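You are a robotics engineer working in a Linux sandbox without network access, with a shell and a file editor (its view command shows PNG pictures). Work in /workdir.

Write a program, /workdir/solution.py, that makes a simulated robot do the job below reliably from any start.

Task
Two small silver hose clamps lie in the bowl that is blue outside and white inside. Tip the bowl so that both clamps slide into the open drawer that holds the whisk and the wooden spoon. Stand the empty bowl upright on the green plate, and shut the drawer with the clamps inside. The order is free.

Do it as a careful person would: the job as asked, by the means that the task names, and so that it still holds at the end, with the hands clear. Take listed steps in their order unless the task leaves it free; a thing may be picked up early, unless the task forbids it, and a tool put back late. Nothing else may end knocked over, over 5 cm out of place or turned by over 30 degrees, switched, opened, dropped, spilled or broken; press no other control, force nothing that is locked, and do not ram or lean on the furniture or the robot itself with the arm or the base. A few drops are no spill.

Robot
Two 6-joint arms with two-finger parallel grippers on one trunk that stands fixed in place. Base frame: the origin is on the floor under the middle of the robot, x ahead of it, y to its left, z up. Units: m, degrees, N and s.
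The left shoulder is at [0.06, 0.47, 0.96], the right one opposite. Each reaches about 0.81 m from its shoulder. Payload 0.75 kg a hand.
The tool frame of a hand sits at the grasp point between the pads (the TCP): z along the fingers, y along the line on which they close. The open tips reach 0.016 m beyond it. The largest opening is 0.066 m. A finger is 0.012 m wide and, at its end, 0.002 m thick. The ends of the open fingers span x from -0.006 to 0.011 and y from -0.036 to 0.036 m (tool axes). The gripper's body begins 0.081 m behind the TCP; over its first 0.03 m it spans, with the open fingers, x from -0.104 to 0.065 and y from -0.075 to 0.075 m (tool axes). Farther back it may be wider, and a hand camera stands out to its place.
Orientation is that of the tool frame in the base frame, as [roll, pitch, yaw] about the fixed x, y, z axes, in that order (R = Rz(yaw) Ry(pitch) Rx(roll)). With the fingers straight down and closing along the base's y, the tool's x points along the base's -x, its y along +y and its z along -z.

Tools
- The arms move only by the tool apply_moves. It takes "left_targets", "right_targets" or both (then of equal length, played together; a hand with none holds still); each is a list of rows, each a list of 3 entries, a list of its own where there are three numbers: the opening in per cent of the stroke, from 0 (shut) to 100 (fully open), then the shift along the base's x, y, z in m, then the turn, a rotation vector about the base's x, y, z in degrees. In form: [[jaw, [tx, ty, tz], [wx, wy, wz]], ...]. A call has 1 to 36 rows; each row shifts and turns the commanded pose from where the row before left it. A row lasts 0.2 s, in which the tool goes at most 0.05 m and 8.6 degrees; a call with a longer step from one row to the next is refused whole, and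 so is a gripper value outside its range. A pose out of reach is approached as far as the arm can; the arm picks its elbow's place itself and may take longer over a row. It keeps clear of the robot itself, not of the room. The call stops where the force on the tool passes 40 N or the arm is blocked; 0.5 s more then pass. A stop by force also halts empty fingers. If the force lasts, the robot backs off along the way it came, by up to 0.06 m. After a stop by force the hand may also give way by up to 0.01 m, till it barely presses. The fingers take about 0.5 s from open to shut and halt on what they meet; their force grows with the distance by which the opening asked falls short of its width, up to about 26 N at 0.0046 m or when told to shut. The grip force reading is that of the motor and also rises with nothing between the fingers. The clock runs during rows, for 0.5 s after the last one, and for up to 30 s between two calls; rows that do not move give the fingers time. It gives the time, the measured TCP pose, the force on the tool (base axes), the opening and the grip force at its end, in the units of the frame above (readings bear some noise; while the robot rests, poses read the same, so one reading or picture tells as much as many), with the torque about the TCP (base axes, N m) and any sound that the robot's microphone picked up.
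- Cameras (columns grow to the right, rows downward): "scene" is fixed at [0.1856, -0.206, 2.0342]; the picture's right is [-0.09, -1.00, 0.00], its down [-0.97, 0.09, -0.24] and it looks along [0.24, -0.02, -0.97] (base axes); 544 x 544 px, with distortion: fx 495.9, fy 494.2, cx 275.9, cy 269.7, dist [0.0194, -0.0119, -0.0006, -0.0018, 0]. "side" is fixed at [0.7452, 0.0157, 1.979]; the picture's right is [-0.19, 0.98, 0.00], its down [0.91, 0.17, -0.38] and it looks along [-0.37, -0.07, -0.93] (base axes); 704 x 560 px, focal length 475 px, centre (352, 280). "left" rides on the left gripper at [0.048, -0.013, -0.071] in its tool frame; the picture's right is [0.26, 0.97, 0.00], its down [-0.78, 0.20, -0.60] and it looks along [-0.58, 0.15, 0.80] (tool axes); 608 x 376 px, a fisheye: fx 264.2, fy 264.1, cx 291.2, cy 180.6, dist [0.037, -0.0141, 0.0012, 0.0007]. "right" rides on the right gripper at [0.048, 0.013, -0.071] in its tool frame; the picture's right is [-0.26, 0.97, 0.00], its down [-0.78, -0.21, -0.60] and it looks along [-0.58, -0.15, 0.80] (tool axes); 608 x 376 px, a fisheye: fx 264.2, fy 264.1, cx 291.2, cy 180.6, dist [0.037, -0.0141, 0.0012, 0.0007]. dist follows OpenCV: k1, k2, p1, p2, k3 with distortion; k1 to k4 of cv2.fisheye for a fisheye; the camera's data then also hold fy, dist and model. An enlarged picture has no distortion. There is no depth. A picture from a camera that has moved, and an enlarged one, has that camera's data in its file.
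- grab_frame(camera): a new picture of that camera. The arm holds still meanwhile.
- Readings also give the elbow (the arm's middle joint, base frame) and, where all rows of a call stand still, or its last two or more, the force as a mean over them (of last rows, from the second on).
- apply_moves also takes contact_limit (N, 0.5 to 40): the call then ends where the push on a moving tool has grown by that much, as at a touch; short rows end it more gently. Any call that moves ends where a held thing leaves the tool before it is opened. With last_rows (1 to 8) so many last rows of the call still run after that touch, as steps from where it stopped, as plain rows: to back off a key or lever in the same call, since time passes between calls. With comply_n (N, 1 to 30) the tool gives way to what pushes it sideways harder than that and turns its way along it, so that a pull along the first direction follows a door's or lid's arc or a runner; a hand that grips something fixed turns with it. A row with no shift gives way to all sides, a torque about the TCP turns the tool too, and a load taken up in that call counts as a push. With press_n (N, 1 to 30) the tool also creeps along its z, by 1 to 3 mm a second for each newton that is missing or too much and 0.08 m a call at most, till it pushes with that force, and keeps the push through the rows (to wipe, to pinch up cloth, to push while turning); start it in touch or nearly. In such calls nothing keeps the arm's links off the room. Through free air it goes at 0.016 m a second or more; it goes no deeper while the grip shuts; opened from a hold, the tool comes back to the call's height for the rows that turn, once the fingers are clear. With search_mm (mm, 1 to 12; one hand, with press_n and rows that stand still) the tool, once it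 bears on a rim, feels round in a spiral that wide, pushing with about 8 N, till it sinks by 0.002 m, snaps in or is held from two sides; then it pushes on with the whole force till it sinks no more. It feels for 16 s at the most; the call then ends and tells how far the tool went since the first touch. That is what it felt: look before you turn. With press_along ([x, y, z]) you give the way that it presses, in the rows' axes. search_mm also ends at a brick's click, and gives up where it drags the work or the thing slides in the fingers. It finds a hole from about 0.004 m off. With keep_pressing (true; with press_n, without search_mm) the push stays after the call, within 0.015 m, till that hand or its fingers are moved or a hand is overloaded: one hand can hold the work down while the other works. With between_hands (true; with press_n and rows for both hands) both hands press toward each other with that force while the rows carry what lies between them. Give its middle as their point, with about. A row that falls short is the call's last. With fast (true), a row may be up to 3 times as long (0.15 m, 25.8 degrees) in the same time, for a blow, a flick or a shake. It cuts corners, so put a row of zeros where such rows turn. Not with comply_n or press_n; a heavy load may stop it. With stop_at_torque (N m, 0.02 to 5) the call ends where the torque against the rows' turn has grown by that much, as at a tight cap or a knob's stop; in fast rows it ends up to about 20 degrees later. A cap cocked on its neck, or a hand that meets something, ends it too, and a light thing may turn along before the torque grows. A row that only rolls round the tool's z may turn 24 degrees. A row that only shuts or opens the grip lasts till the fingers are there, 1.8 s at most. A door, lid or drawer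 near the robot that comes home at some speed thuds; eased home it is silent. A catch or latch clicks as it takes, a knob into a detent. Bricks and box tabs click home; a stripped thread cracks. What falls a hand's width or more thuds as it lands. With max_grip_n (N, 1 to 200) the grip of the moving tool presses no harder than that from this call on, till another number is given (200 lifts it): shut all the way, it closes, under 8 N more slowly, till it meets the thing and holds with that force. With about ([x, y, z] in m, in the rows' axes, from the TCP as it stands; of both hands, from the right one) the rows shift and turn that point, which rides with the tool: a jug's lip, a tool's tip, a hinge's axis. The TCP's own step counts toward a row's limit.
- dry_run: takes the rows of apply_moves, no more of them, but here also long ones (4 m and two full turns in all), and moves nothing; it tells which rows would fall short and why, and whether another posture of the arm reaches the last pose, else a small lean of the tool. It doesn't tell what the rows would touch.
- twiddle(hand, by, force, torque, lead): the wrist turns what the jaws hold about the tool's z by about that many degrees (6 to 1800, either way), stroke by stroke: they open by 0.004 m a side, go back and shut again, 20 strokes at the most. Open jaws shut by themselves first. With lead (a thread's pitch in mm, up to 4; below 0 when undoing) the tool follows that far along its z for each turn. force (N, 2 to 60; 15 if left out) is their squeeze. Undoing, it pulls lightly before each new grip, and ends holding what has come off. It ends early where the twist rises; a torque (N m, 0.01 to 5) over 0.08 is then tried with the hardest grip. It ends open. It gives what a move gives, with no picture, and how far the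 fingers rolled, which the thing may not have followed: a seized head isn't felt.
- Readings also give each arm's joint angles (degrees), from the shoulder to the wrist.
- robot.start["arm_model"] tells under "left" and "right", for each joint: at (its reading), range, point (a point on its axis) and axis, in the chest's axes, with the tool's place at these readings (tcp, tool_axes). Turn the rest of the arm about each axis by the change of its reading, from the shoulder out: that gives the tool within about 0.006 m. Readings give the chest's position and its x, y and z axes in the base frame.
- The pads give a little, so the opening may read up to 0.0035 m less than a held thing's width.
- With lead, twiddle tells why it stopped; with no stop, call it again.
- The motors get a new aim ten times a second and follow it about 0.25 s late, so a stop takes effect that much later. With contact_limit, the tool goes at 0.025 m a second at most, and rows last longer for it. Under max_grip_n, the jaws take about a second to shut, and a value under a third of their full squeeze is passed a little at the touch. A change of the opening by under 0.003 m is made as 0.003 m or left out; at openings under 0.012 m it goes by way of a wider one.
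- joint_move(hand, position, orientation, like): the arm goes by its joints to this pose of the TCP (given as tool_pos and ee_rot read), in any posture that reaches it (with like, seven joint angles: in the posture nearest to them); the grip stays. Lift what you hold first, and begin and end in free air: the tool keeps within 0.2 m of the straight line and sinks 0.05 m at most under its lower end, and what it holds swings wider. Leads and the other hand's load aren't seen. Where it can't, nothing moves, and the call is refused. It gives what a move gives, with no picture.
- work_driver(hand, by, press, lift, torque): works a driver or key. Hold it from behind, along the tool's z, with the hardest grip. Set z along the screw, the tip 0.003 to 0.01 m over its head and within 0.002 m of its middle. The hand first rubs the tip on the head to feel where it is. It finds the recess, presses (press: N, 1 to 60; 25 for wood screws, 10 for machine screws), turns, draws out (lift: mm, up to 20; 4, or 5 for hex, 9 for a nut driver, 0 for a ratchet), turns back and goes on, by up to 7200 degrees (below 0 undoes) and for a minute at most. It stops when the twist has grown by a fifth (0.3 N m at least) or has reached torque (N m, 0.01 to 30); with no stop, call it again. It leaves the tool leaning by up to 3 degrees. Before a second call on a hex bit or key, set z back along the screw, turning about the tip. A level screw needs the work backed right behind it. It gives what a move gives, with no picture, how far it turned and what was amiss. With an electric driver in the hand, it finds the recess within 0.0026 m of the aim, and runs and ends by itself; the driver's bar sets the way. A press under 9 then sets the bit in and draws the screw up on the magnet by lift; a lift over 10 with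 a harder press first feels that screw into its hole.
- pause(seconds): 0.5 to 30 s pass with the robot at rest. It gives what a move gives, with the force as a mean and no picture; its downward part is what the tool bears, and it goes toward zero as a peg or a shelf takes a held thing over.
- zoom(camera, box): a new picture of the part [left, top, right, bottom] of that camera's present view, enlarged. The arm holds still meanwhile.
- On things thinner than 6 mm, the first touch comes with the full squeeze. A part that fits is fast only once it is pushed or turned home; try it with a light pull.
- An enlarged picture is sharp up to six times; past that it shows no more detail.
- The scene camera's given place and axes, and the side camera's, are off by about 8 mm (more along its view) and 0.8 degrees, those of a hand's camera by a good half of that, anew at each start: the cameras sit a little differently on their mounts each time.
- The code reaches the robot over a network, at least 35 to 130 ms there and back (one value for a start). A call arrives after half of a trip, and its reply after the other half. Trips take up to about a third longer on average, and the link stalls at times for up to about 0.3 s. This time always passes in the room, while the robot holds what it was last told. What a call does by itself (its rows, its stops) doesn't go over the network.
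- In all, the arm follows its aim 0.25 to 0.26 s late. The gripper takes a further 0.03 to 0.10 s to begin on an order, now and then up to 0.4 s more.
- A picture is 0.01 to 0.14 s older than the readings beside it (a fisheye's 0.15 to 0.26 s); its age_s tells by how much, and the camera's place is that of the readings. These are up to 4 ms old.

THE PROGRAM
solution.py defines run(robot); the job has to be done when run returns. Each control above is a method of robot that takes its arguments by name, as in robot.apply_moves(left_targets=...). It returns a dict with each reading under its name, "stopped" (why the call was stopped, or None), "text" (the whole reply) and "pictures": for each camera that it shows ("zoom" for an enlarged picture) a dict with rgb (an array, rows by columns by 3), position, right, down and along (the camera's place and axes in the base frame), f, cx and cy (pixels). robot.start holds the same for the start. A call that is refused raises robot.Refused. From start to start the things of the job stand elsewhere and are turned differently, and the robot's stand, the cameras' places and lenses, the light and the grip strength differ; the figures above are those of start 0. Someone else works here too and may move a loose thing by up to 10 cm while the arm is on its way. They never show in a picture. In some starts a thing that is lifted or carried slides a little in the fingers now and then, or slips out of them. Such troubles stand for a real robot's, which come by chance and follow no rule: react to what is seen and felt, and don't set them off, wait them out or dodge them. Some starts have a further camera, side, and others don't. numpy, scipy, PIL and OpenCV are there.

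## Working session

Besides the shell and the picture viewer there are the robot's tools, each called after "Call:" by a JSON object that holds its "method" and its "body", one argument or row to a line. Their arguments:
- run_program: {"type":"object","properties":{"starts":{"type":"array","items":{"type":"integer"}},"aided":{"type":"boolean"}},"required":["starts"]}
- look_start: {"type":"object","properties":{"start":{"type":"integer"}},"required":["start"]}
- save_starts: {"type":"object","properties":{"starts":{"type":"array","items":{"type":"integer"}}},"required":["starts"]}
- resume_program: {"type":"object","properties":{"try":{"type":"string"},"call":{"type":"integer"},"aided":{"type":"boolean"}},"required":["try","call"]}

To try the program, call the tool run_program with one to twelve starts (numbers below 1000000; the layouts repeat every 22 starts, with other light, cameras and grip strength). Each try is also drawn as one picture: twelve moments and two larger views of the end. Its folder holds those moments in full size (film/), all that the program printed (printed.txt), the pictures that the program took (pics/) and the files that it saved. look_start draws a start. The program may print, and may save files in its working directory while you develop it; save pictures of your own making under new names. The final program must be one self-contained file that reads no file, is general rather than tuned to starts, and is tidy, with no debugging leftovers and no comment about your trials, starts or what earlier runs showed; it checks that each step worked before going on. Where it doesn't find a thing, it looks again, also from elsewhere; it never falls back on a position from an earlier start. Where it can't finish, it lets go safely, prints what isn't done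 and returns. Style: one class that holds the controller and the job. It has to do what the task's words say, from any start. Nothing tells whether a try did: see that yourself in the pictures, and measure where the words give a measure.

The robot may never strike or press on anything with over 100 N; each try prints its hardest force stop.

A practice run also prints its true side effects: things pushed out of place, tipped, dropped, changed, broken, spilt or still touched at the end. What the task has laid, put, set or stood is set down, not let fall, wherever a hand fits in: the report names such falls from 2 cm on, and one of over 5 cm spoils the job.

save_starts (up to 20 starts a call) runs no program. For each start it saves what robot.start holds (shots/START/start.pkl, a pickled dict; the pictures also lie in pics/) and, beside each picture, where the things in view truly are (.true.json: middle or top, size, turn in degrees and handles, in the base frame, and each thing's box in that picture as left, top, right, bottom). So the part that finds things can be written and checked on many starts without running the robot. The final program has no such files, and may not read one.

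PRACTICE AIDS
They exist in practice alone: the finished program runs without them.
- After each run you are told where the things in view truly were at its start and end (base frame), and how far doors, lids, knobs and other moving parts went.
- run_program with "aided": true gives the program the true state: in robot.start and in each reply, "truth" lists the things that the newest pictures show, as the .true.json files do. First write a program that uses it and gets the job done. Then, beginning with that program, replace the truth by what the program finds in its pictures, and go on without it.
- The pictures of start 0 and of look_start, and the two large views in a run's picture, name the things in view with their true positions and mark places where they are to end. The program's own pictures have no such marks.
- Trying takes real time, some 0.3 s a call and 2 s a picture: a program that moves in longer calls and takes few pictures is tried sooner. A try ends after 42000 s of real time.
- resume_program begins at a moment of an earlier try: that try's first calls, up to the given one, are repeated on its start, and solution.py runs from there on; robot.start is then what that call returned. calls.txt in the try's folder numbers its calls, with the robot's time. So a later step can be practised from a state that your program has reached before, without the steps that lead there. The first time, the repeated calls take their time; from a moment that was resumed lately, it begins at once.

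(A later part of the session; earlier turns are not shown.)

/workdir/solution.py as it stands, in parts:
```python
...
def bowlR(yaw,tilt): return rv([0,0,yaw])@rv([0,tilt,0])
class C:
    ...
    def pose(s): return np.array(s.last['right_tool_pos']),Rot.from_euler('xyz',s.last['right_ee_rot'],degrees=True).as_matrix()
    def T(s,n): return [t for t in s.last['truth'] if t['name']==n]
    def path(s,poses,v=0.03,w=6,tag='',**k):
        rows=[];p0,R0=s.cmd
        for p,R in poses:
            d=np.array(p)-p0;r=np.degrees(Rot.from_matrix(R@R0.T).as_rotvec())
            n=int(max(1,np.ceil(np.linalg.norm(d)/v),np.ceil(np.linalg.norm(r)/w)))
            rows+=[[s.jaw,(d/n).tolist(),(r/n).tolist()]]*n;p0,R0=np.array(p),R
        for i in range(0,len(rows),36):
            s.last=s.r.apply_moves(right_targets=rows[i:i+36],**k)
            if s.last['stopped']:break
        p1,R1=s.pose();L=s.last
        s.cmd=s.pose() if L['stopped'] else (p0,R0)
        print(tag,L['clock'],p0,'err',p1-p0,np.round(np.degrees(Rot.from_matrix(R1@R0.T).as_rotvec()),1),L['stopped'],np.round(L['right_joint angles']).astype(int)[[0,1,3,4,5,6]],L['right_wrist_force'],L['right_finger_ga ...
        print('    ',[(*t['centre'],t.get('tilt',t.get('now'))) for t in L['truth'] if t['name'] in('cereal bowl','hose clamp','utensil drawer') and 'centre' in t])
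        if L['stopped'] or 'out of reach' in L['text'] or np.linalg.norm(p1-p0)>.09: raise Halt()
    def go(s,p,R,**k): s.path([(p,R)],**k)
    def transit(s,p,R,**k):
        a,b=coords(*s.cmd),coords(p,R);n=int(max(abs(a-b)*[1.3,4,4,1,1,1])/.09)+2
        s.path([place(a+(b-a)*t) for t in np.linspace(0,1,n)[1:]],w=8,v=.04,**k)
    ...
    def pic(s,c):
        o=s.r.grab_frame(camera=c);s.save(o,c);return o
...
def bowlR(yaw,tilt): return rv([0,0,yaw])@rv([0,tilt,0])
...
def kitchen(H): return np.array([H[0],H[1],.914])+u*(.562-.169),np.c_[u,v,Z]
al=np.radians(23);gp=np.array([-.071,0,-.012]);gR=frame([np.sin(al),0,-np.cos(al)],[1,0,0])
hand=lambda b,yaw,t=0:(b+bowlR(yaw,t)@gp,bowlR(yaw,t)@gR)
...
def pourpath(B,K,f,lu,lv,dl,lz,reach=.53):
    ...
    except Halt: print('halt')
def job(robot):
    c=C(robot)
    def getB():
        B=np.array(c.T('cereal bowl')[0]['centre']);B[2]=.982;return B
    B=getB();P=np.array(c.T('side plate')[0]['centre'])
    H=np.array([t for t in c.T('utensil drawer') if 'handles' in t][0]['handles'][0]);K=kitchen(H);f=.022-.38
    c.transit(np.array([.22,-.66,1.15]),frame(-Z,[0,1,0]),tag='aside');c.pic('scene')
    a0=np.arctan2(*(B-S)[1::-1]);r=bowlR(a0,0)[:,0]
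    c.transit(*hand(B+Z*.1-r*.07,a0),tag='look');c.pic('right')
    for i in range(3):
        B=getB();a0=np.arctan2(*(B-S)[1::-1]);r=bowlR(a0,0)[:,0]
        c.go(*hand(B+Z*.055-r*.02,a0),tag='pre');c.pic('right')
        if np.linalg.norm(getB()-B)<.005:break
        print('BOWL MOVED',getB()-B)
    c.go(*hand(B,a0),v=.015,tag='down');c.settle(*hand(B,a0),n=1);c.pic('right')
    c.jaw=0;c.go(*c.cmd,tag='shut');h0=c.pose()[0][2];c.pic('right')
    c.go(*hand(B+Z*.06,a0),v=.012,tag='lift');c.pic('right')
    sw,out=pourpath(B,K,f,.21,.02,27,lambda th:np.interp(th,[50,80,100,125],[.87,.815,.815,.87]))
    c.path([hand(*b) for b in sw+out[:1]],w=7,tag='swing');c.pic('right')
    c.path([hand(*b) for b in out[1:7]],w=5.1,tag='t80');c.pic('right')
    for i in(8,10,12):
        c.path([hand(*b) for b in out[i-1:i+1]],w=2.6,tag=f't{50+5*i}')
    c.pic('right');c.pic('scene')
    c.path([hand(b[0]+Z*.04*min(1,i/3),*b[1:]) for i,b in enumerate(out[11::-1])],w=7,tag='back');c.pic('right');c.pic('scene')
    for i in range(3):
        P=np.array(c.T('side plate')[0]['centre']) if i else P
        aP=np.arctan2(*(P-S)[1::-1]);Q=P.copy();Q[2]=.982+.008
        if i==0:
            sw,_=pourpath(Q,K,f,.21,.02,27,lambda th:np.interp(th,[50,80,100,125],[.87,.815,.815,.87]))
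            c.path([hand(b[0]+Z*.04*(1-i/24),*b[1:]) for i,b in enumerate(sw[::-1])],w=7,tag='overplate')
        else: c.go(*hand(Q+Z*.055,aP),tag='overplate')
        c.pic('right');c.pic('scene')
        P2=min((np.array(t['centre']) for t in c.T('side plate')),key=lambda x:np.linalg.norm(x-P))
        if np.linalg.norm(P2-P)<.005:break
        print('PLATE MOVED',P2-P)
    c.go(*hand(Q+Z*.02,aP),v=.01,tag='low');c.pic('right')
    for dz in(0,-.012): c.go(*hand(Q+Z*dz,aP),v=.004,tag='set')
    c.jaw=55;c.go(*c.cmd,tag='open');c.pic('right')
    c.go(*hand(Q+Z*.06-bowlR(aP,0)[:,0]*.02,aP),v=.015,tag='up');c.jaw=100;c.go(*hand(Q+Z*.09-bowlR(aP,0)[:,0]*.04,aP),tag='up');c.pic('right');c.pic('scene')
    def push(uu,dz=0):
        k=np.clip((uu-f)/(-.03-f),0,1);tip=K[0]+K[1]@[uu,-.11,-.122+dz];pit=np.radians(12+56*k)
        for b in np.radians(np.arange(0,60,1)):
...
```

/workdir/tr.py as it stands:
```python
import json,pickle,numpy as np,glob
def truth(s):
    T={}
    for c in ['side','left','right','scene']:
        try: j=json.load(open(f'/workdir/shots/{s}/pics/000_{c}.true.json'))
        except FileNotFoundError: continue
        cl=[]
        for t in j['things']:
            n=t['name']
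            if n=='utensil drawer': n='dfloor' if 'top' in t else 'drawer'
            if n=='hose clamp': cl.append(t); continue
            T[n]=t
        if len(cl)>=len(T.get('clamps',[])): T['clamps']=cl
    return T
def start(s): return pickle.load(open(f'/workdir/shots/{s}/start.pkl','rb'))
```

View /workdir/pics/a.png

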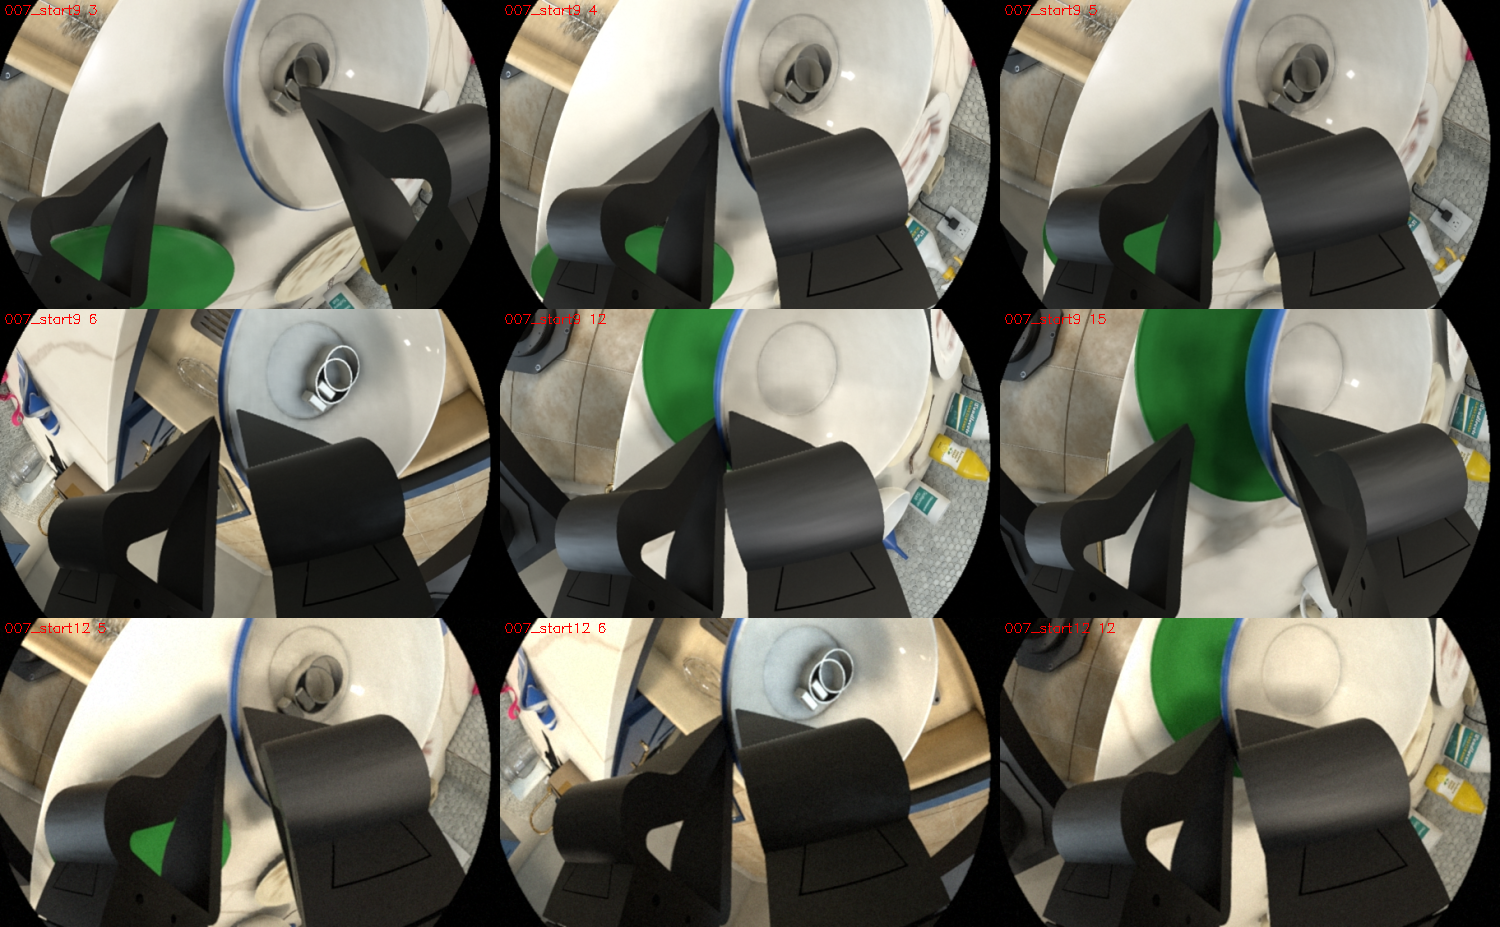

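```bash
cd /workdir; cp solution.py exp2.py; python3 - <<'E'
s=open('exp2.py').read()
s=s[:s.index('def job(robot):')]
s=s.replace("        print(tag,L['clock']","        if 0:print(tag,L['clock']").replace("        print('    ',[(*t","        if 0:print('    ',[(*t")
s=s.replace("al=np.radians(23);gp=np.array([-.071,0,-.012])","al=np.radians(27);gp=np.array([-.066,0,-.024])")
s+='''
def job(robot):
    c=C(robot);log=[]
    def rep(t):
        b=c.T('cereal bowl')[0];p,R=c.pose();q=(np.array(b['centre'])-p)@R*1000;L=c.last
        ht=np.degrees(np.arccos((R@gR.T)[2,2]))
        print(f"{t} {L['clock']:.0f}s g{L['right_finger_gap']*1000:.1f} f{L['right_gripper_force']:.0f} q{q.round().astype(int)} t{b['tilt']}/{ht:.0f}",end=' | ')
    def getB():
        B=np.array(c.T('cereal bowl')[0]['centre']);B[2]=.982;return B
    B=getB();P=np.array(c.T('side plate')[0]['centre'])
    H=np.array([t for t in c.T('utensil drawer') if 'handles' in t][0]['handles'][0]);K=kitchen(H);f=.022-.38
    a0=np.arctan2(*(B-S)[1::-1]);r=bowlR(a0,0)[:,0]
    c.transit(*hand(B+Z*.1-r*.07,a0),tag='look');c.pic('right')
    for i in range(3):
        B=getB();a0=np.arctan2(*(B-S)[1::-1]);r=bowlR(a0,0)[:,0]
        c.go(*hand(B+Z*.065-r*.025,a0),tag='pre');c.pic('right')
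        if np.linalg.norm(getB()-B)<.005:break
        print('BOWL MOVED',getB()-B)
    c.jaw=70
    c.go(*hand(B,a0),v=.015,tag='down');rep('down')
    c.jaw=0;c.go(*c.cmd,tag='shut');rep('shut');c.pic('right')
    c.go(*hand(B+Z*.07,a0),v=.012,tag='lift');rep('lift');c.pic('right')
    sw,out=pourpath(B+Z*.015,K,f,.21,.02,27,lambda th:np.interp(th,[50,80,100,125],[.88,.83,.83,.87]))
    al_=sw+out[:13]
    for i in range(0,len(al_),5):
        c.path([hand(*b) for b in al_[i:i+5]],w=8);rep('')
    c.pic('right')
    al_=al_[::-1]
    for i in range(0,len(al_),8):
        c.path([hand(b[0]+Z*.02,*b[1:]) for b in al_[i:i+8]],w=8);rep('b')
    c.pic('right')
    c.go(*hand(B-Z*.005,a0),v=.01);rep('set');c.jaw=55;c.go(*c.cmd);rep('open')
    c.go(*hand(B+Z*.065-r*.025,a0))
'''
open('solution.py','w').write(s)
E
```

```text
(no output)
```

Call:
{"method": "run_program", "body": {
  "starts": [9,12,2,3],
  "aided": true
}}

```text
start 9: the program ran to its end; ended at 40 s after 27 calls; force stops 0; side effects: none; picture: runs/008_start9/film.png
truly, at the start (base frame, m): cereal bowl middle [0.693, -0.339, 0.948], turned -135.0 degrees; utensil drawer top [0.585, -0.122, 0.701], turned -135.0 degrees; hose clamp middle [0.691, -0.342, 0.928], turned -135.0 degrees; hose clamp middle [0.683, -0.349, 0.928], turned -135.0 degrees; side plate middle [0.513, -0.499, 0.924], turned -137.0 degrees; utensil drawer middle [0.556, -0.092, 0.727], slid to 0.38 (shut 0.0, open 0.42)
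truly, at the end (base frame, m): cereal bowl middle [0.694, -0.337, 0.948], turned -140.0 degrees; utensil drawer top [0.585, -0.122, 0.701], turned -135.0 degrees; hose clamp middle [0.465, -0.112, 0.711], turned 20.0 degrees; hose clamp middle [0.476, -0.109, 0.713], turned 20.0 degrees; side plate middle [0.513, -0.499, 0.924], turned -137.0 degrees; utensil drawer middle [0.556, -0.092, 0.727], slid to 0.38 (shut 0.0, open 0.42); bottle brush middle [0.481, -0.212, 0.733], turned -45.0 degrees; wooden spoon middle [0.544, -0.149, 0.709], turned -45.0 degrees; side plate middle [0.757, -0.672, 0.924], turned -135.0 degrees; turner middle [0.608, -0.085, 0.711], turned -45.0 degrees; dinner plate middle [0.969, -0.53, 0.926], turned -135.0 degrees
truly, parts that move: utensil drawer slides from 0 (shut) to 420 (open) mm: 380 at the start, 380 to 380 on the way, 380 at the end
down 6s g45.9 f0 q[ 1 56 42] t0/1 | shut 8s g9.8 f33 q[-1 61 36] t6/1 | lift 10s g9.0 f33 q[-2 60 34] t3/3 |  11s g8.4 f33 q[ 1 60 35] t3/3 |  13s g8.4 f33 q[ 0 61 37] t2/5 |  14s g8.4 f34 q[-2 62 40] t5/9 |  16s g8.1 f33 q[-4 61 41] t18/20 |  19s g8.1 f33 q[-7 59 39] t41/43 |  20s g8.1 f33 q[-9 58 37] t66/68 |  22s g8.1 f34 q[-9 63 32] t88/92 |  23s g8.1 f33 q[-6 65 32] t101/106 | b 26s g8.1 f33 q[-8 57 36] t69/71 | b 28s g8.1 f33 q[-6 60 40] t29/31 | b 31s g8.4 f33 q[-2 62 40] t6/10 | b 34s g8.4 f33 q[ 0 61 35] t4/5 | b 36s g8.4 f32 q[ 1 60 35] t4/2 | set 38s g8.4 f33 q[ 2 61 34] t6/1 | open 39s g36.4 f0 q[ 3 63 37] t0/1 |

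start 12: the program ran to its end; ended at 42 s after 27 calls; force stops 0; side effects: none; picture: runs/008_start12/film.png
truly, at the start (base frame, m): cereal bowl middle [0.658, -0.304, 0.948], turned -135.0 degrees; utensil drawer top [0.55, -0.086, 0.701], turned -135.0 degrees; hose clamp middle [0.655, -0.306, 0.928], turned -135.0 degrees; hose clamp middle [0.648, -0.314, 0.928], turned -135.0 degrees; side plate middle [0.497, -0.463, 0.924], turned 103.0 degrees; utensil drawer middle [0.521, -0.057, 0.727], slid to 0.38 (shut 0.0, open 0.42); mug middle [0.442, -0.838, 0.961], turned -165.0 degrees; teacup middle [0.396, -0.997, 0.945], turned 5.0 degrees
truly, at the end (base frame, m): cereal bowl middle [0.661, -0.301, 0.948], turned -136.0 degrees; utensil drawer top [0.55, -0.086, 0.701], turned -135.0 degrees; hose clamp middle [0.484, -0.071, 0.714], turned 135.0 degrees; hose clamp middle [0.477, -0.064, 0.714], turned 136.0 degrees; side plate middle [0.497, -0.463, 0.924], turned 103.0 degrees; utensil drawer middle [0.521, -0.057, 0.727], slid to 0.38 (shut 0.0, open 0.42); bottle brush middle [0.445, -0.177, 0.733], turned -45.0 degrees; side plate middle [0.721, -0.636, 0.924], turned -135.0 degrees; wooden spoon middle [0.508, -0.114, 0.709], turned -44.0 degrees; turner middle [0.573, -0.049, 0.711], turned -45.0 degrees; dinner plate middle [0.933, -0.495, 0.926], turned -135.0 degrees
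truly, parts that move: utensil drawer slides from 0 (shut) to 420 (open) mm: 380 at the start, 380 to 380 on the way, 380 at the end
down 10s g45.9 f0 q[-1 56 40] t0/1 | shut 10s g8.9 f33 q[ 0 60 35] t3/2 | lift 12s g8.9 f33 q[ 0 60 35] t0/5 |  14s g8.9 f34 q[-1 61 35] t1/4 |  16s g8.9 f33 q[-3 62 38] t2/6 |  17s g8.9 f33 q[-4 62 40] t7/10 |  19s g8.9 f33 q[-6 61 40] t19/22 |  21s g8.9 f32 q[-8 58 39] t42/44 |  23s g8.9 f33 q[-10  57  37] t67/69 |  25s g8.1 f33 q[-8 62 35] t88/92 |  26s g8.1 f33 q[-6 65 34] t102/107 | b 28s g8.1 f34 q[-8 58 37] t70/72 | b 31s g8.1 f33 q[-6 59 41] t30/33 | b 34s g8.1 f33 q[-3 62 41] t8/11 | b 36s g8.1 f33 q[ 0 61 37] t3/5 | b 38s g8.1 f34 q[ 1 59 36] t2/5 | set 40s g8.1 f33 q[ 0 60 35] t5/1 | open 41s g36.3 f0 q[ 1 63 37] t0/1 |

start 2: the program ran to its end; ended at 39 s after 27 calls; force stops 0; side effects: none; picture: runs/008_start2/film.png
truly, at the start (base frame, m): cereal bowl middle [0.658, -0.304, 0.948], turned -135.0 degrees; utensil drawer top [0.55, -0.086, 0.701], turned -135.0 degrees; hose clamp middle [0.656, -0.306, 0.928], turned -135.0 degrees; hose clamp middle [0.648, -0.314, 0.928], turned -135.0 degrees; side plate middle [0.518, -0.493, 0.924], turned 62.0 degrees; utensil drawer middle [0.521, -0.057, 0.727], slid to 0.38 (shut 0.0, open 0.42); bottle brush middle [0.446, -0.177, 0.733], turned -45.0 degrees
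truly, at the end (base frame, m): cereal bowl middle [0.659, -0.309, 0.948], turned -137.0 degrees; utensil drawer top [0.55, -0.086, 0.701], turned -135.0 degrees; hose clamp middle [0.5, -0.04, 0.707], turned -104.0 degrees; hose clamp middle [0.498, -0.051, 0.707], turned -104.0 degrees; side plate middle [0.518, -0.493, 0.924], turned 62.0 degrees; utensil drawer middle [0.521, -0.057, 0.727], slid to 0.38 (shut 0.0, open 0.42); side plate middle [0.721, -0.636, 0.924], turned -135.0 degrees; bottle brush middle [0.446, -0.177, 0.733], turned -45.0 degrees; wooden spoon middle [0.509, -0.113, 0.709], turned -45.0 degrees; dinner plate middle [0.933, -0.495, 0.926], turned -135.0 degrees; turner middle [0.573, -0.049, 0.711], turned -45.0 degrees
truly, parts that move: utensil drawer slides from 0 (shut) to 420 (open) mm: 380 at the start, 380 to 380 on the way, 380 at the end
down 6s g45.9 f0 q[ 2 56 42] t0/1 | shut 7s g9.6 f22 q[-8 59 38] t6/1 | lift 8s g9.2 f22 q[-4 59 37] t5/3 |  10s g8.9 f22 q[-5 60 33] t6/3 |  12s g8.9 f22 q[-4 61 29] t6/4 |  13s g8.9 f22 q[-2 63 28] t2/9 |  15s g8.9 f22 q[-3 63 32] t13/21 |  18s g8.9 f22 q[-3 62 37] t36/42 |  19s g8.9 f22 q[ 4 62 40] t61/68 |  21s g8.5 f22 q[17 65 42] t84/90 |  22s g8.5 f22 q[24 65 42] t99/106 | b 24s g8.9 f22 q[ 7 64 40] t64/71 | b 27s g8.5 f22 q[ 0 62 37] t25/32 | b 30s g8.5 f22 q[ 0 62 29] t6/10 | b 32s g8.5 f22 q[-2 60 32] t9/4 | b 34s g8.5 f22 q[-4 57 39] t8/3 | set 37s g8.5 f22 q[-7 58 38] t8/1 | open 38s g36.6 f0 q[-3 62 41] t0/0 |

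start 3: the program ran to its end; ended at 40 s after 27 calls; force stops 0; side effects: none; picture: runs/008_start3/film.png
truly, at the start (base frame, m): cereal bowl middle [0.658, -0.304, 0.948], turned -135.0 degrees; utensil drawer top [0.55, -0.086, 0.701], turned -135.0 degrees; hose clamp middle [0.655, -0.306, 0.928], turned -135.0 degrees; hose clamp middle [0.648, -0.314, 0.928], turned -135.0 degrees; side plate middle [0.415, -0.549, 0.924], turned -160.0 degrees; utensil drawer middle [0.521, -0.057, 0.727], slid to 0.38 (shut 0.0, open 0.42)
truly, at the end (base frame, m): cereal bowl middle [0.659, -0.302, 0.948], turned -134.0 degrees; utensil drawer top [0.55, -0.086, 0.701], turned -135.0 degrees; hose clamp middle [0.453, -0.012, 0.707], turned -15.0 degrees; hose clamp middle [0.464, -0.015, 0.707], turned -15.0 degrees; side plate middle [0.415, -0.549, 0.924], turned -160.0 degrees; utensil drawer middle [0.521, -0.057, 0.727], slid to 0.38 (shut 0.0, open 0.42); bottle brush middle [0.445, -0.177, 0.733], turned -45.0 degrees; side plate middle [0.721, -0.636, 0.924], turned -135.0 degrees; wooden spoon middle [0.509, -0.113, 0.709], turned -45.0 degrees; turner middle [0.573, -0.049, 0.711], turned -45.0 degrees; dinner plate middle [0.933, -0.495, 0.926], turned -135.0 degrees
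truly, parts that move: utensil drawer slides from 0 (shut) to 420 (open) mm: 380 at the start, 380 to 380 on the way, 380 at the end
down 6s g46.1 f0 q[ 0 56 40] t0/1 | shut 7s g8.6 f33 q[ 3 57 38] t2/1 | lift 9s g8.6 f33 q[ 1 57 39] t2/3 |  10s g8.6 f33 q[ 0 55 41] t2/3 |  12s g8.6 f33 q[ 0 53 43] t5/4 |  14s g8.6 f33 q[ 0 52 42] t10/9 |  15s g8.6 f33 q[ 2 53 41] t21/21 |  18s g8.2 f33 q[ 2 56 41] t40/42 |  20s g8.2 f33 q[-1 57 40] t66/68 |  21s g8.2 f32 q[-7 56 40] t89/91 |  22s g8.2 f32 q[-11  55  39] t104/106 | b 25s g8.2 f33 q[-2 56 40] t69/71 | b 28s g8.2 f33 q[ 3 54 41] t30/32 | b 30s g8.2 f33 q[ 0 53 46] t10/10 | b 32s g8.2 f33 q[ 0 55 45] t2/4 | b 34s g8.2 f33 q[ 1 58 42] t2/4 | set 37s g8.2 f34 q[ 3 57 40] t4/1 | open 39s g36.2 f0 q[ 2 59 44] t0/1 |
```

```bash
cd /workdir; cp solution.py exp3.py; cat > vis.py <<'E'
import cv2
import numpy as np
from scipy.spatial.transform import Rotation

UP = np.array([0.0, 0.0, 1.0])
WORKTOP = 0.914
BOWL_RADIUS, BOWL_HEIGHT = 0.074, 0.068
PLATE_RADIUS, PLATE_HEIGHT = 0.099, 0.019
FRONT_WIDTH, FRONT_THICK, FRONT_TOP = 0.48, 0.02, -0.084


def project(pic, points):
    """Pixel places of base-frame points, and which of them the picture shows."""
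    q = (points - pic["position"]) @ np.array([pic["right"], pic["down"], pic["along"]]).T
    x, y, z = np.moveaxis(q, -1, 0)
    r = np.hypot(x, y) + 1e-9
    angle = np.arctan2(r, z)
    k = pic.get("dist")
    if pic.get("model") == "fisheye":
        gain = angle * np.polyval([*k[::-1], 1], angle ** 2) / r
        x, y = x * gain, y * gain
    else:
        x, y = x / np.maximum(z, 1e-3), y / np.maximum(z, 1e-3)
        if k is not None:
            r2 = np.minimum(x * x + y * y, 1.5)
            gain = np.polyval([k[4], k[1], k[0], 1], r2)
            x, y = (x * gain + 2 * k[2] * x * y + k[3] * (r2 + 2 * x * x),
                    y * gain + 2 * k[3] * x * y + k[2] * (r2 + 2 * y * y))
    px = np.stack([x * pic["f"] + pic["cx"], y * pic.get("fy", pic["f"]) + pic["cy"]], -1)
    size = np.array(pic["rgb"].shape[1::-1])
    return px, np.all((px > 1) & (px < size - 2), -1) & (angle < 1.08)


def balanced(pic):
    """The picture's colours, scaled so that its bright parts are white (1, 1, 1)."""
    rgb = pic["rgb"].astype(np.float32)
    level = rgb.min(2)
    low, high = np.percentile(level, [80, 97])
    return rgb / np.maximum(np.median(rgb[(level >= low) & (level <= high)], axis=0), 30)


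def top_view(pic, centre, half, step, axes=np.eye(3)):
    """Resample a picture on a level grid: colours, which cells are seen, and their places."""
    a, b = (np.arange(-h, h + step / 2, step) for h in np.broadcast_to(half, 2))
    grid = centre + a[:, None, None] * axes[:, 0] + b[None, :, None] * axes[:, 1]
    px, seen = project(pic, grid)
    return cv2.remap(balanced(pic), px.astype(np.float32), None, cv2.INTER_LINEAR), seen, grid


def blur(image, sigma):
    return cv2.GaussianBlur(image.astype(np.float32), (0, 0), sigma)


def blueness(rgb):
    return (rgb[..., 2] - rgb[..., 0]) / (rgb.sum(-1) + 0.15)


def greenness(rgb):
    return (rgb[..., 1] - np.maximum(rgb[..., 0], rgb[..., 2])) / (rgb.sum(-1) + 0.15)


def outline(mask, usable, grid, sigma):
    """Cells on a mask's border, with their places and their unit normals into the mask."""
    border = mask & ~cv2.erode(mask.astype(np.uint8), np.ones((3, 3))).astype(bool) & usable
    normals = np.stack(np.gradient(blur(mask, sigma)), -1)[border]
    normals /= np.linalg.norm(normals, axis=1, keepdims=True) + 1e-9
    return grid[border][:, :2], normals


def fit_circle(points, inward, radius, slack):
    """Middle of the circle of this radius that most points lie on, and the degrees of it seen."""
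    if len(points) < 20:
        return None, 0
    votes = (points + radius * inward)[::len(points) // 600 + 1]
    near = np.linalg.norm(votes[:, None] - votes, axis=2) < 0.012
    centre = votes[near[near.sum(1).argmax()]].mean(0)
    for limit in slack * np.array([4, 3, 2, 1.5, 1, 1]):
        distance = np.linalg.norm(centre - points, axis=1) + 1e-9
        ray = (centre - points) / distance[:, None]
        on = (np.abs(distance - radius) < limit) & (np.sum(ray * inward, 1) > 0.9)
        if on.sum() < 20:
            return None, 0
        centre = centre - np.linalg.lstsq(ray[on], distance[on] - radius, rcond=0.02)[0]
    sectors = np.histogram(np.arctan2(ray[on, 1], ray[on, 0]), 36, (-np.pi, np.pi))[0]
    return centre, 10 * np.sum(sectors >= 3)


def find_edge(pic):
    """The worktop's front edge: a point on it and the level direction into the worktop."""
    rgb, seen, grid = top_view(pic, np.array([0.5, 0, WORKTOP]), (0.7, 1.1), 0.004)
    white = (blur(rgb.min(-1), 1) > 0.7) & seen
    white = cv2.morphologyEx(white.astype(np.uint8), cv2.MORPH_OPEN, np.ones((7, 7))) > 0
    points, normals = outline(white, blur(seen, 3) > 0.99, grid, 3)
    best = np.zeros(len(points), bool)
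    for angle in np.radians(np.arange(-90, 90, 0.5)):
        way = np.array([np.cos(angle), np.sin(angle)])
        facing, offset = normals @ way > 0.95, points @ way
        counts, steps = np.histogram(offset[facing], 80, (0.1, 0.9))
        on = facing & (np.abs(offset - steps[np.convolve(counts, [1, 1]).argmax()]) < 0.01)
        if on.sum() > best.sum():
            best = on
    if best.sum() < 120:
        return None
    middle = points[best].mean(0)
    way = np.linalg.svd(points[best] - middle, full_matrices=False)[2][1]
    return np.r_[middle, WORKTOP], np.r_[way * np.sign(way @ middle), 0]


def front_evidence(pic, centre, half, axes):
    """Per cell, how much it looks like the border from the drawer's blue front to its wood."""
    rgb, seen, grid = top_view(pic, centre, half, 0.002, axes)
    tint = blur(blueness(rgb), 1)
    blue = np.clip(tint / 0.08, 0, 1) * seen
    wood = np.clip(-tint / 0.05, 0, 1) * (rgb[..., 0] > 0.25) * seen
    before = np.mean([np.roll(blue, n, 0) for n in range(1, 8)], 0)
    behind = np.mean([np.roll(wood, -n, 0) for n in range(1, 20)], 0)
    return before * behind, blue, grid


def find_front(pic, point, axes):
    """The middle of the top outer edge of the open drawer's front."""
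    centre = point + axes @ [-0.26, -point @ axes[:, 1], FRONT_TOP]
    evidence, blue, grid = front_evidence(pic, centre, (0.22, 1.0), axes)
    cells = int(FRONT_WIDTH / 0.002)
    score = cv2.blur(evidence, (cells - 40, 1), borderType=cv2.BORDER_CONSTANT)
    row, col = np.unravel_index(score.argmax(), score.shape)
    if score[row, col] < 0.3:
        return None
    bar = np.convolve(blue[max(row - 8, 0):row + 1].mean(0) - 0.3, np.ones(cells), "same")
    bar[np.abs(np.arange(len(bar)) - col) > 50] = -np.inf
    return grid[row, bar.argmax()] - FRONT_THICK * axes[:, 0], score[row,col]


def find_plate(pic, near, half):
    """The middle of the green plate, at the worktop's height."""
    rgb, seen, grid = top_view(pic, np.r_[near[:2], WORKTOP + PLATE_HEIGHT], half, 0.002)
    tint = blur(greenness(rgb), 0.7)
    hidden = ~seen | ((tint < 0.04) & ((rgb.max(-1) < 0.2) | (blueness(rgb) > 0.08)))
    points, normals = outline((tint > 0.1) & seen, blur(hidden, 1.5) < 0.1, grid, 3)
    centre, arc = fit_circle(points, normals, PLATE_RADIUS, 0.004)
    return (np.r_[centre, WORKTOP],arc) if arc >= 60 else None


def guess_bowls(pic, near, half):
    """The likeliest places of a thin blue ring of the bowl's size, best first."""
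    step = 0.002
    rgb, seen, grid = top_view(pic, np.r_[near[:2], WORKTOP + BOWL_HEIGHT], half, step)
    tint = blur(blueness(rgb), 0.7)
    line = np.clip(tint - cv2.medianBlur(tint, 5) * 0 - blur(tint, 4), -0.015, 0.015) * seen
    radius = np.hypot(*np.mgrid[-45:46, -45:46]) * step
    ring = np.exp(-((radius - BOWL_RADIUS - 0.001) / 0.003) ** 2)
    score = cv2.filter2D(line, -1, ring / ring.sum()) * (blur(rgb.min(-1), 15) > 0.4)
    peaks = (score == cv2.dilate(score, np.ones((41, 41)))) & (score > 0.001)
    return grid[peaks][np.argsort(-score[peaks])[:4]], -np.sort(-score[peaks])[:4]


def find_bowl(pic, near, half):
    """The middle of the bowl's rim, from the line where its white inside meets the blue."""
    rgb, seen, grid = top_view(pic, np.r_[near[:2], WORKTOP + BOWL_HEIGHT], half, 0.0007)
    blue = (blur(blueness(rgb), 0.7) > 0.07) & seen
    points, normals = outline(~blue, seen, grid, 1.5)
    return points,normals
E
cat > t1.py <<'E'
from tr import *;from vis import *
import sys,time
np.set_printoptions(precision=3,suppress=True,linewidth=170)
u=np.array([1,-1,0])/2**.5;v=np.array([1,1,0])/2**.5
R=[]
for s in range(40):
  T=truth(s);st=start(s);H=np.array(T['drawer']['handles'][0]);B=np.array(T['cereal bowl']['centre']);P=np.array(T['side plate']['centre'])
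  for c in('scene','side'):
    p=st['pictures'][c];t0=time.time();e=find_edge(p)
    if e is None: print(s,c,'no edge');continue
    A=np.c_[e[1],np.cross(UP,e[1]),UP];ang=np.degrees(np.arctan2(e[1][1],e[1][0]))+45
    f=find_front(p,e[0],A);pl=find_plate(p,[.6,0],(.5,1));g,sc=guess_bowls(p,[.6,0],(.5,1))
    if f is None: print(s,c,'no front',ang);continue
    O=f[0]+A[:,0]*((e[0]-f[0])@A[:,0])
    d=np.linalg.norm((g-B)[:,:2],axis=1);i=d.argmin() if len(d) else 0
    r=[ang,(O-H)@u-.393,(f[0]-H)@u-.035,(f[0]-H)@v,f[1],(O-f[0])@u,*((pl[0]-P)[:2] if pl else[9,9]),pl[1] if pl else 0,i,d[i],sc[i]*100,sc[1-min(i,1)]*100 if len(sc)>1 else 0];R.append(r)
    if abs(ang)>2 or max(map(abs,r[1:4]))>.035 or r[4]<.5 or max(map(abs,r[6:8]))>.035 or i>0 or d[i]>.045: print(s,c,np.array(r))
R=np.array(R);print(len(R),time.time()-t0);print(np.median(R,0));print(1.48*np.median(abs(R-np.median(R,0)),0));print(R.min(0));print(R.max(0))
E
python3 t1.py
```

```text
9 side [  0.287  -0.006  -0.008  -0.043   0.991   0.36   -0.004   0.    360.      0.      0.003   1.008   0.45 ]
16 scene [ -0.987  -0.005  -0.011  -0.013   0.964   0.364  -0.018  -0.01  310.      1.      0.021   0.886   0.979]
25 side [  0.18   -0.005  -0.011  -0.051   0.966   0.364  -0.009  -0.003 360.      0.      0.008   0.887   0.468]
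36 side [  0.62    0.011   0.011  -0.129   0.888   0.358   0.003  -0.03  360.      0.      0.022   0.924   0.54 ]
80 0.5777122974395752
[  0.156   0.001  -0.004  -0.001   0.946   0.362  -0.     -0.    360.      0.      0.012   0.928   0.577]
[0.41  0.011 0.011 0.01  0.026 0.003 0.011 0.011 0.    0.    0.007 0.081 0.069]
[ -0.987  -0.027  -0.031  -0.129   0.786   0.352  -0.018  -0.031 190.      0.      0.      0.701   0.421]
[  1.262   0.024   0.022   0.022   0.991   0.37    0.027   0.034 360.      1.      0.036   1.195   0.979]
```

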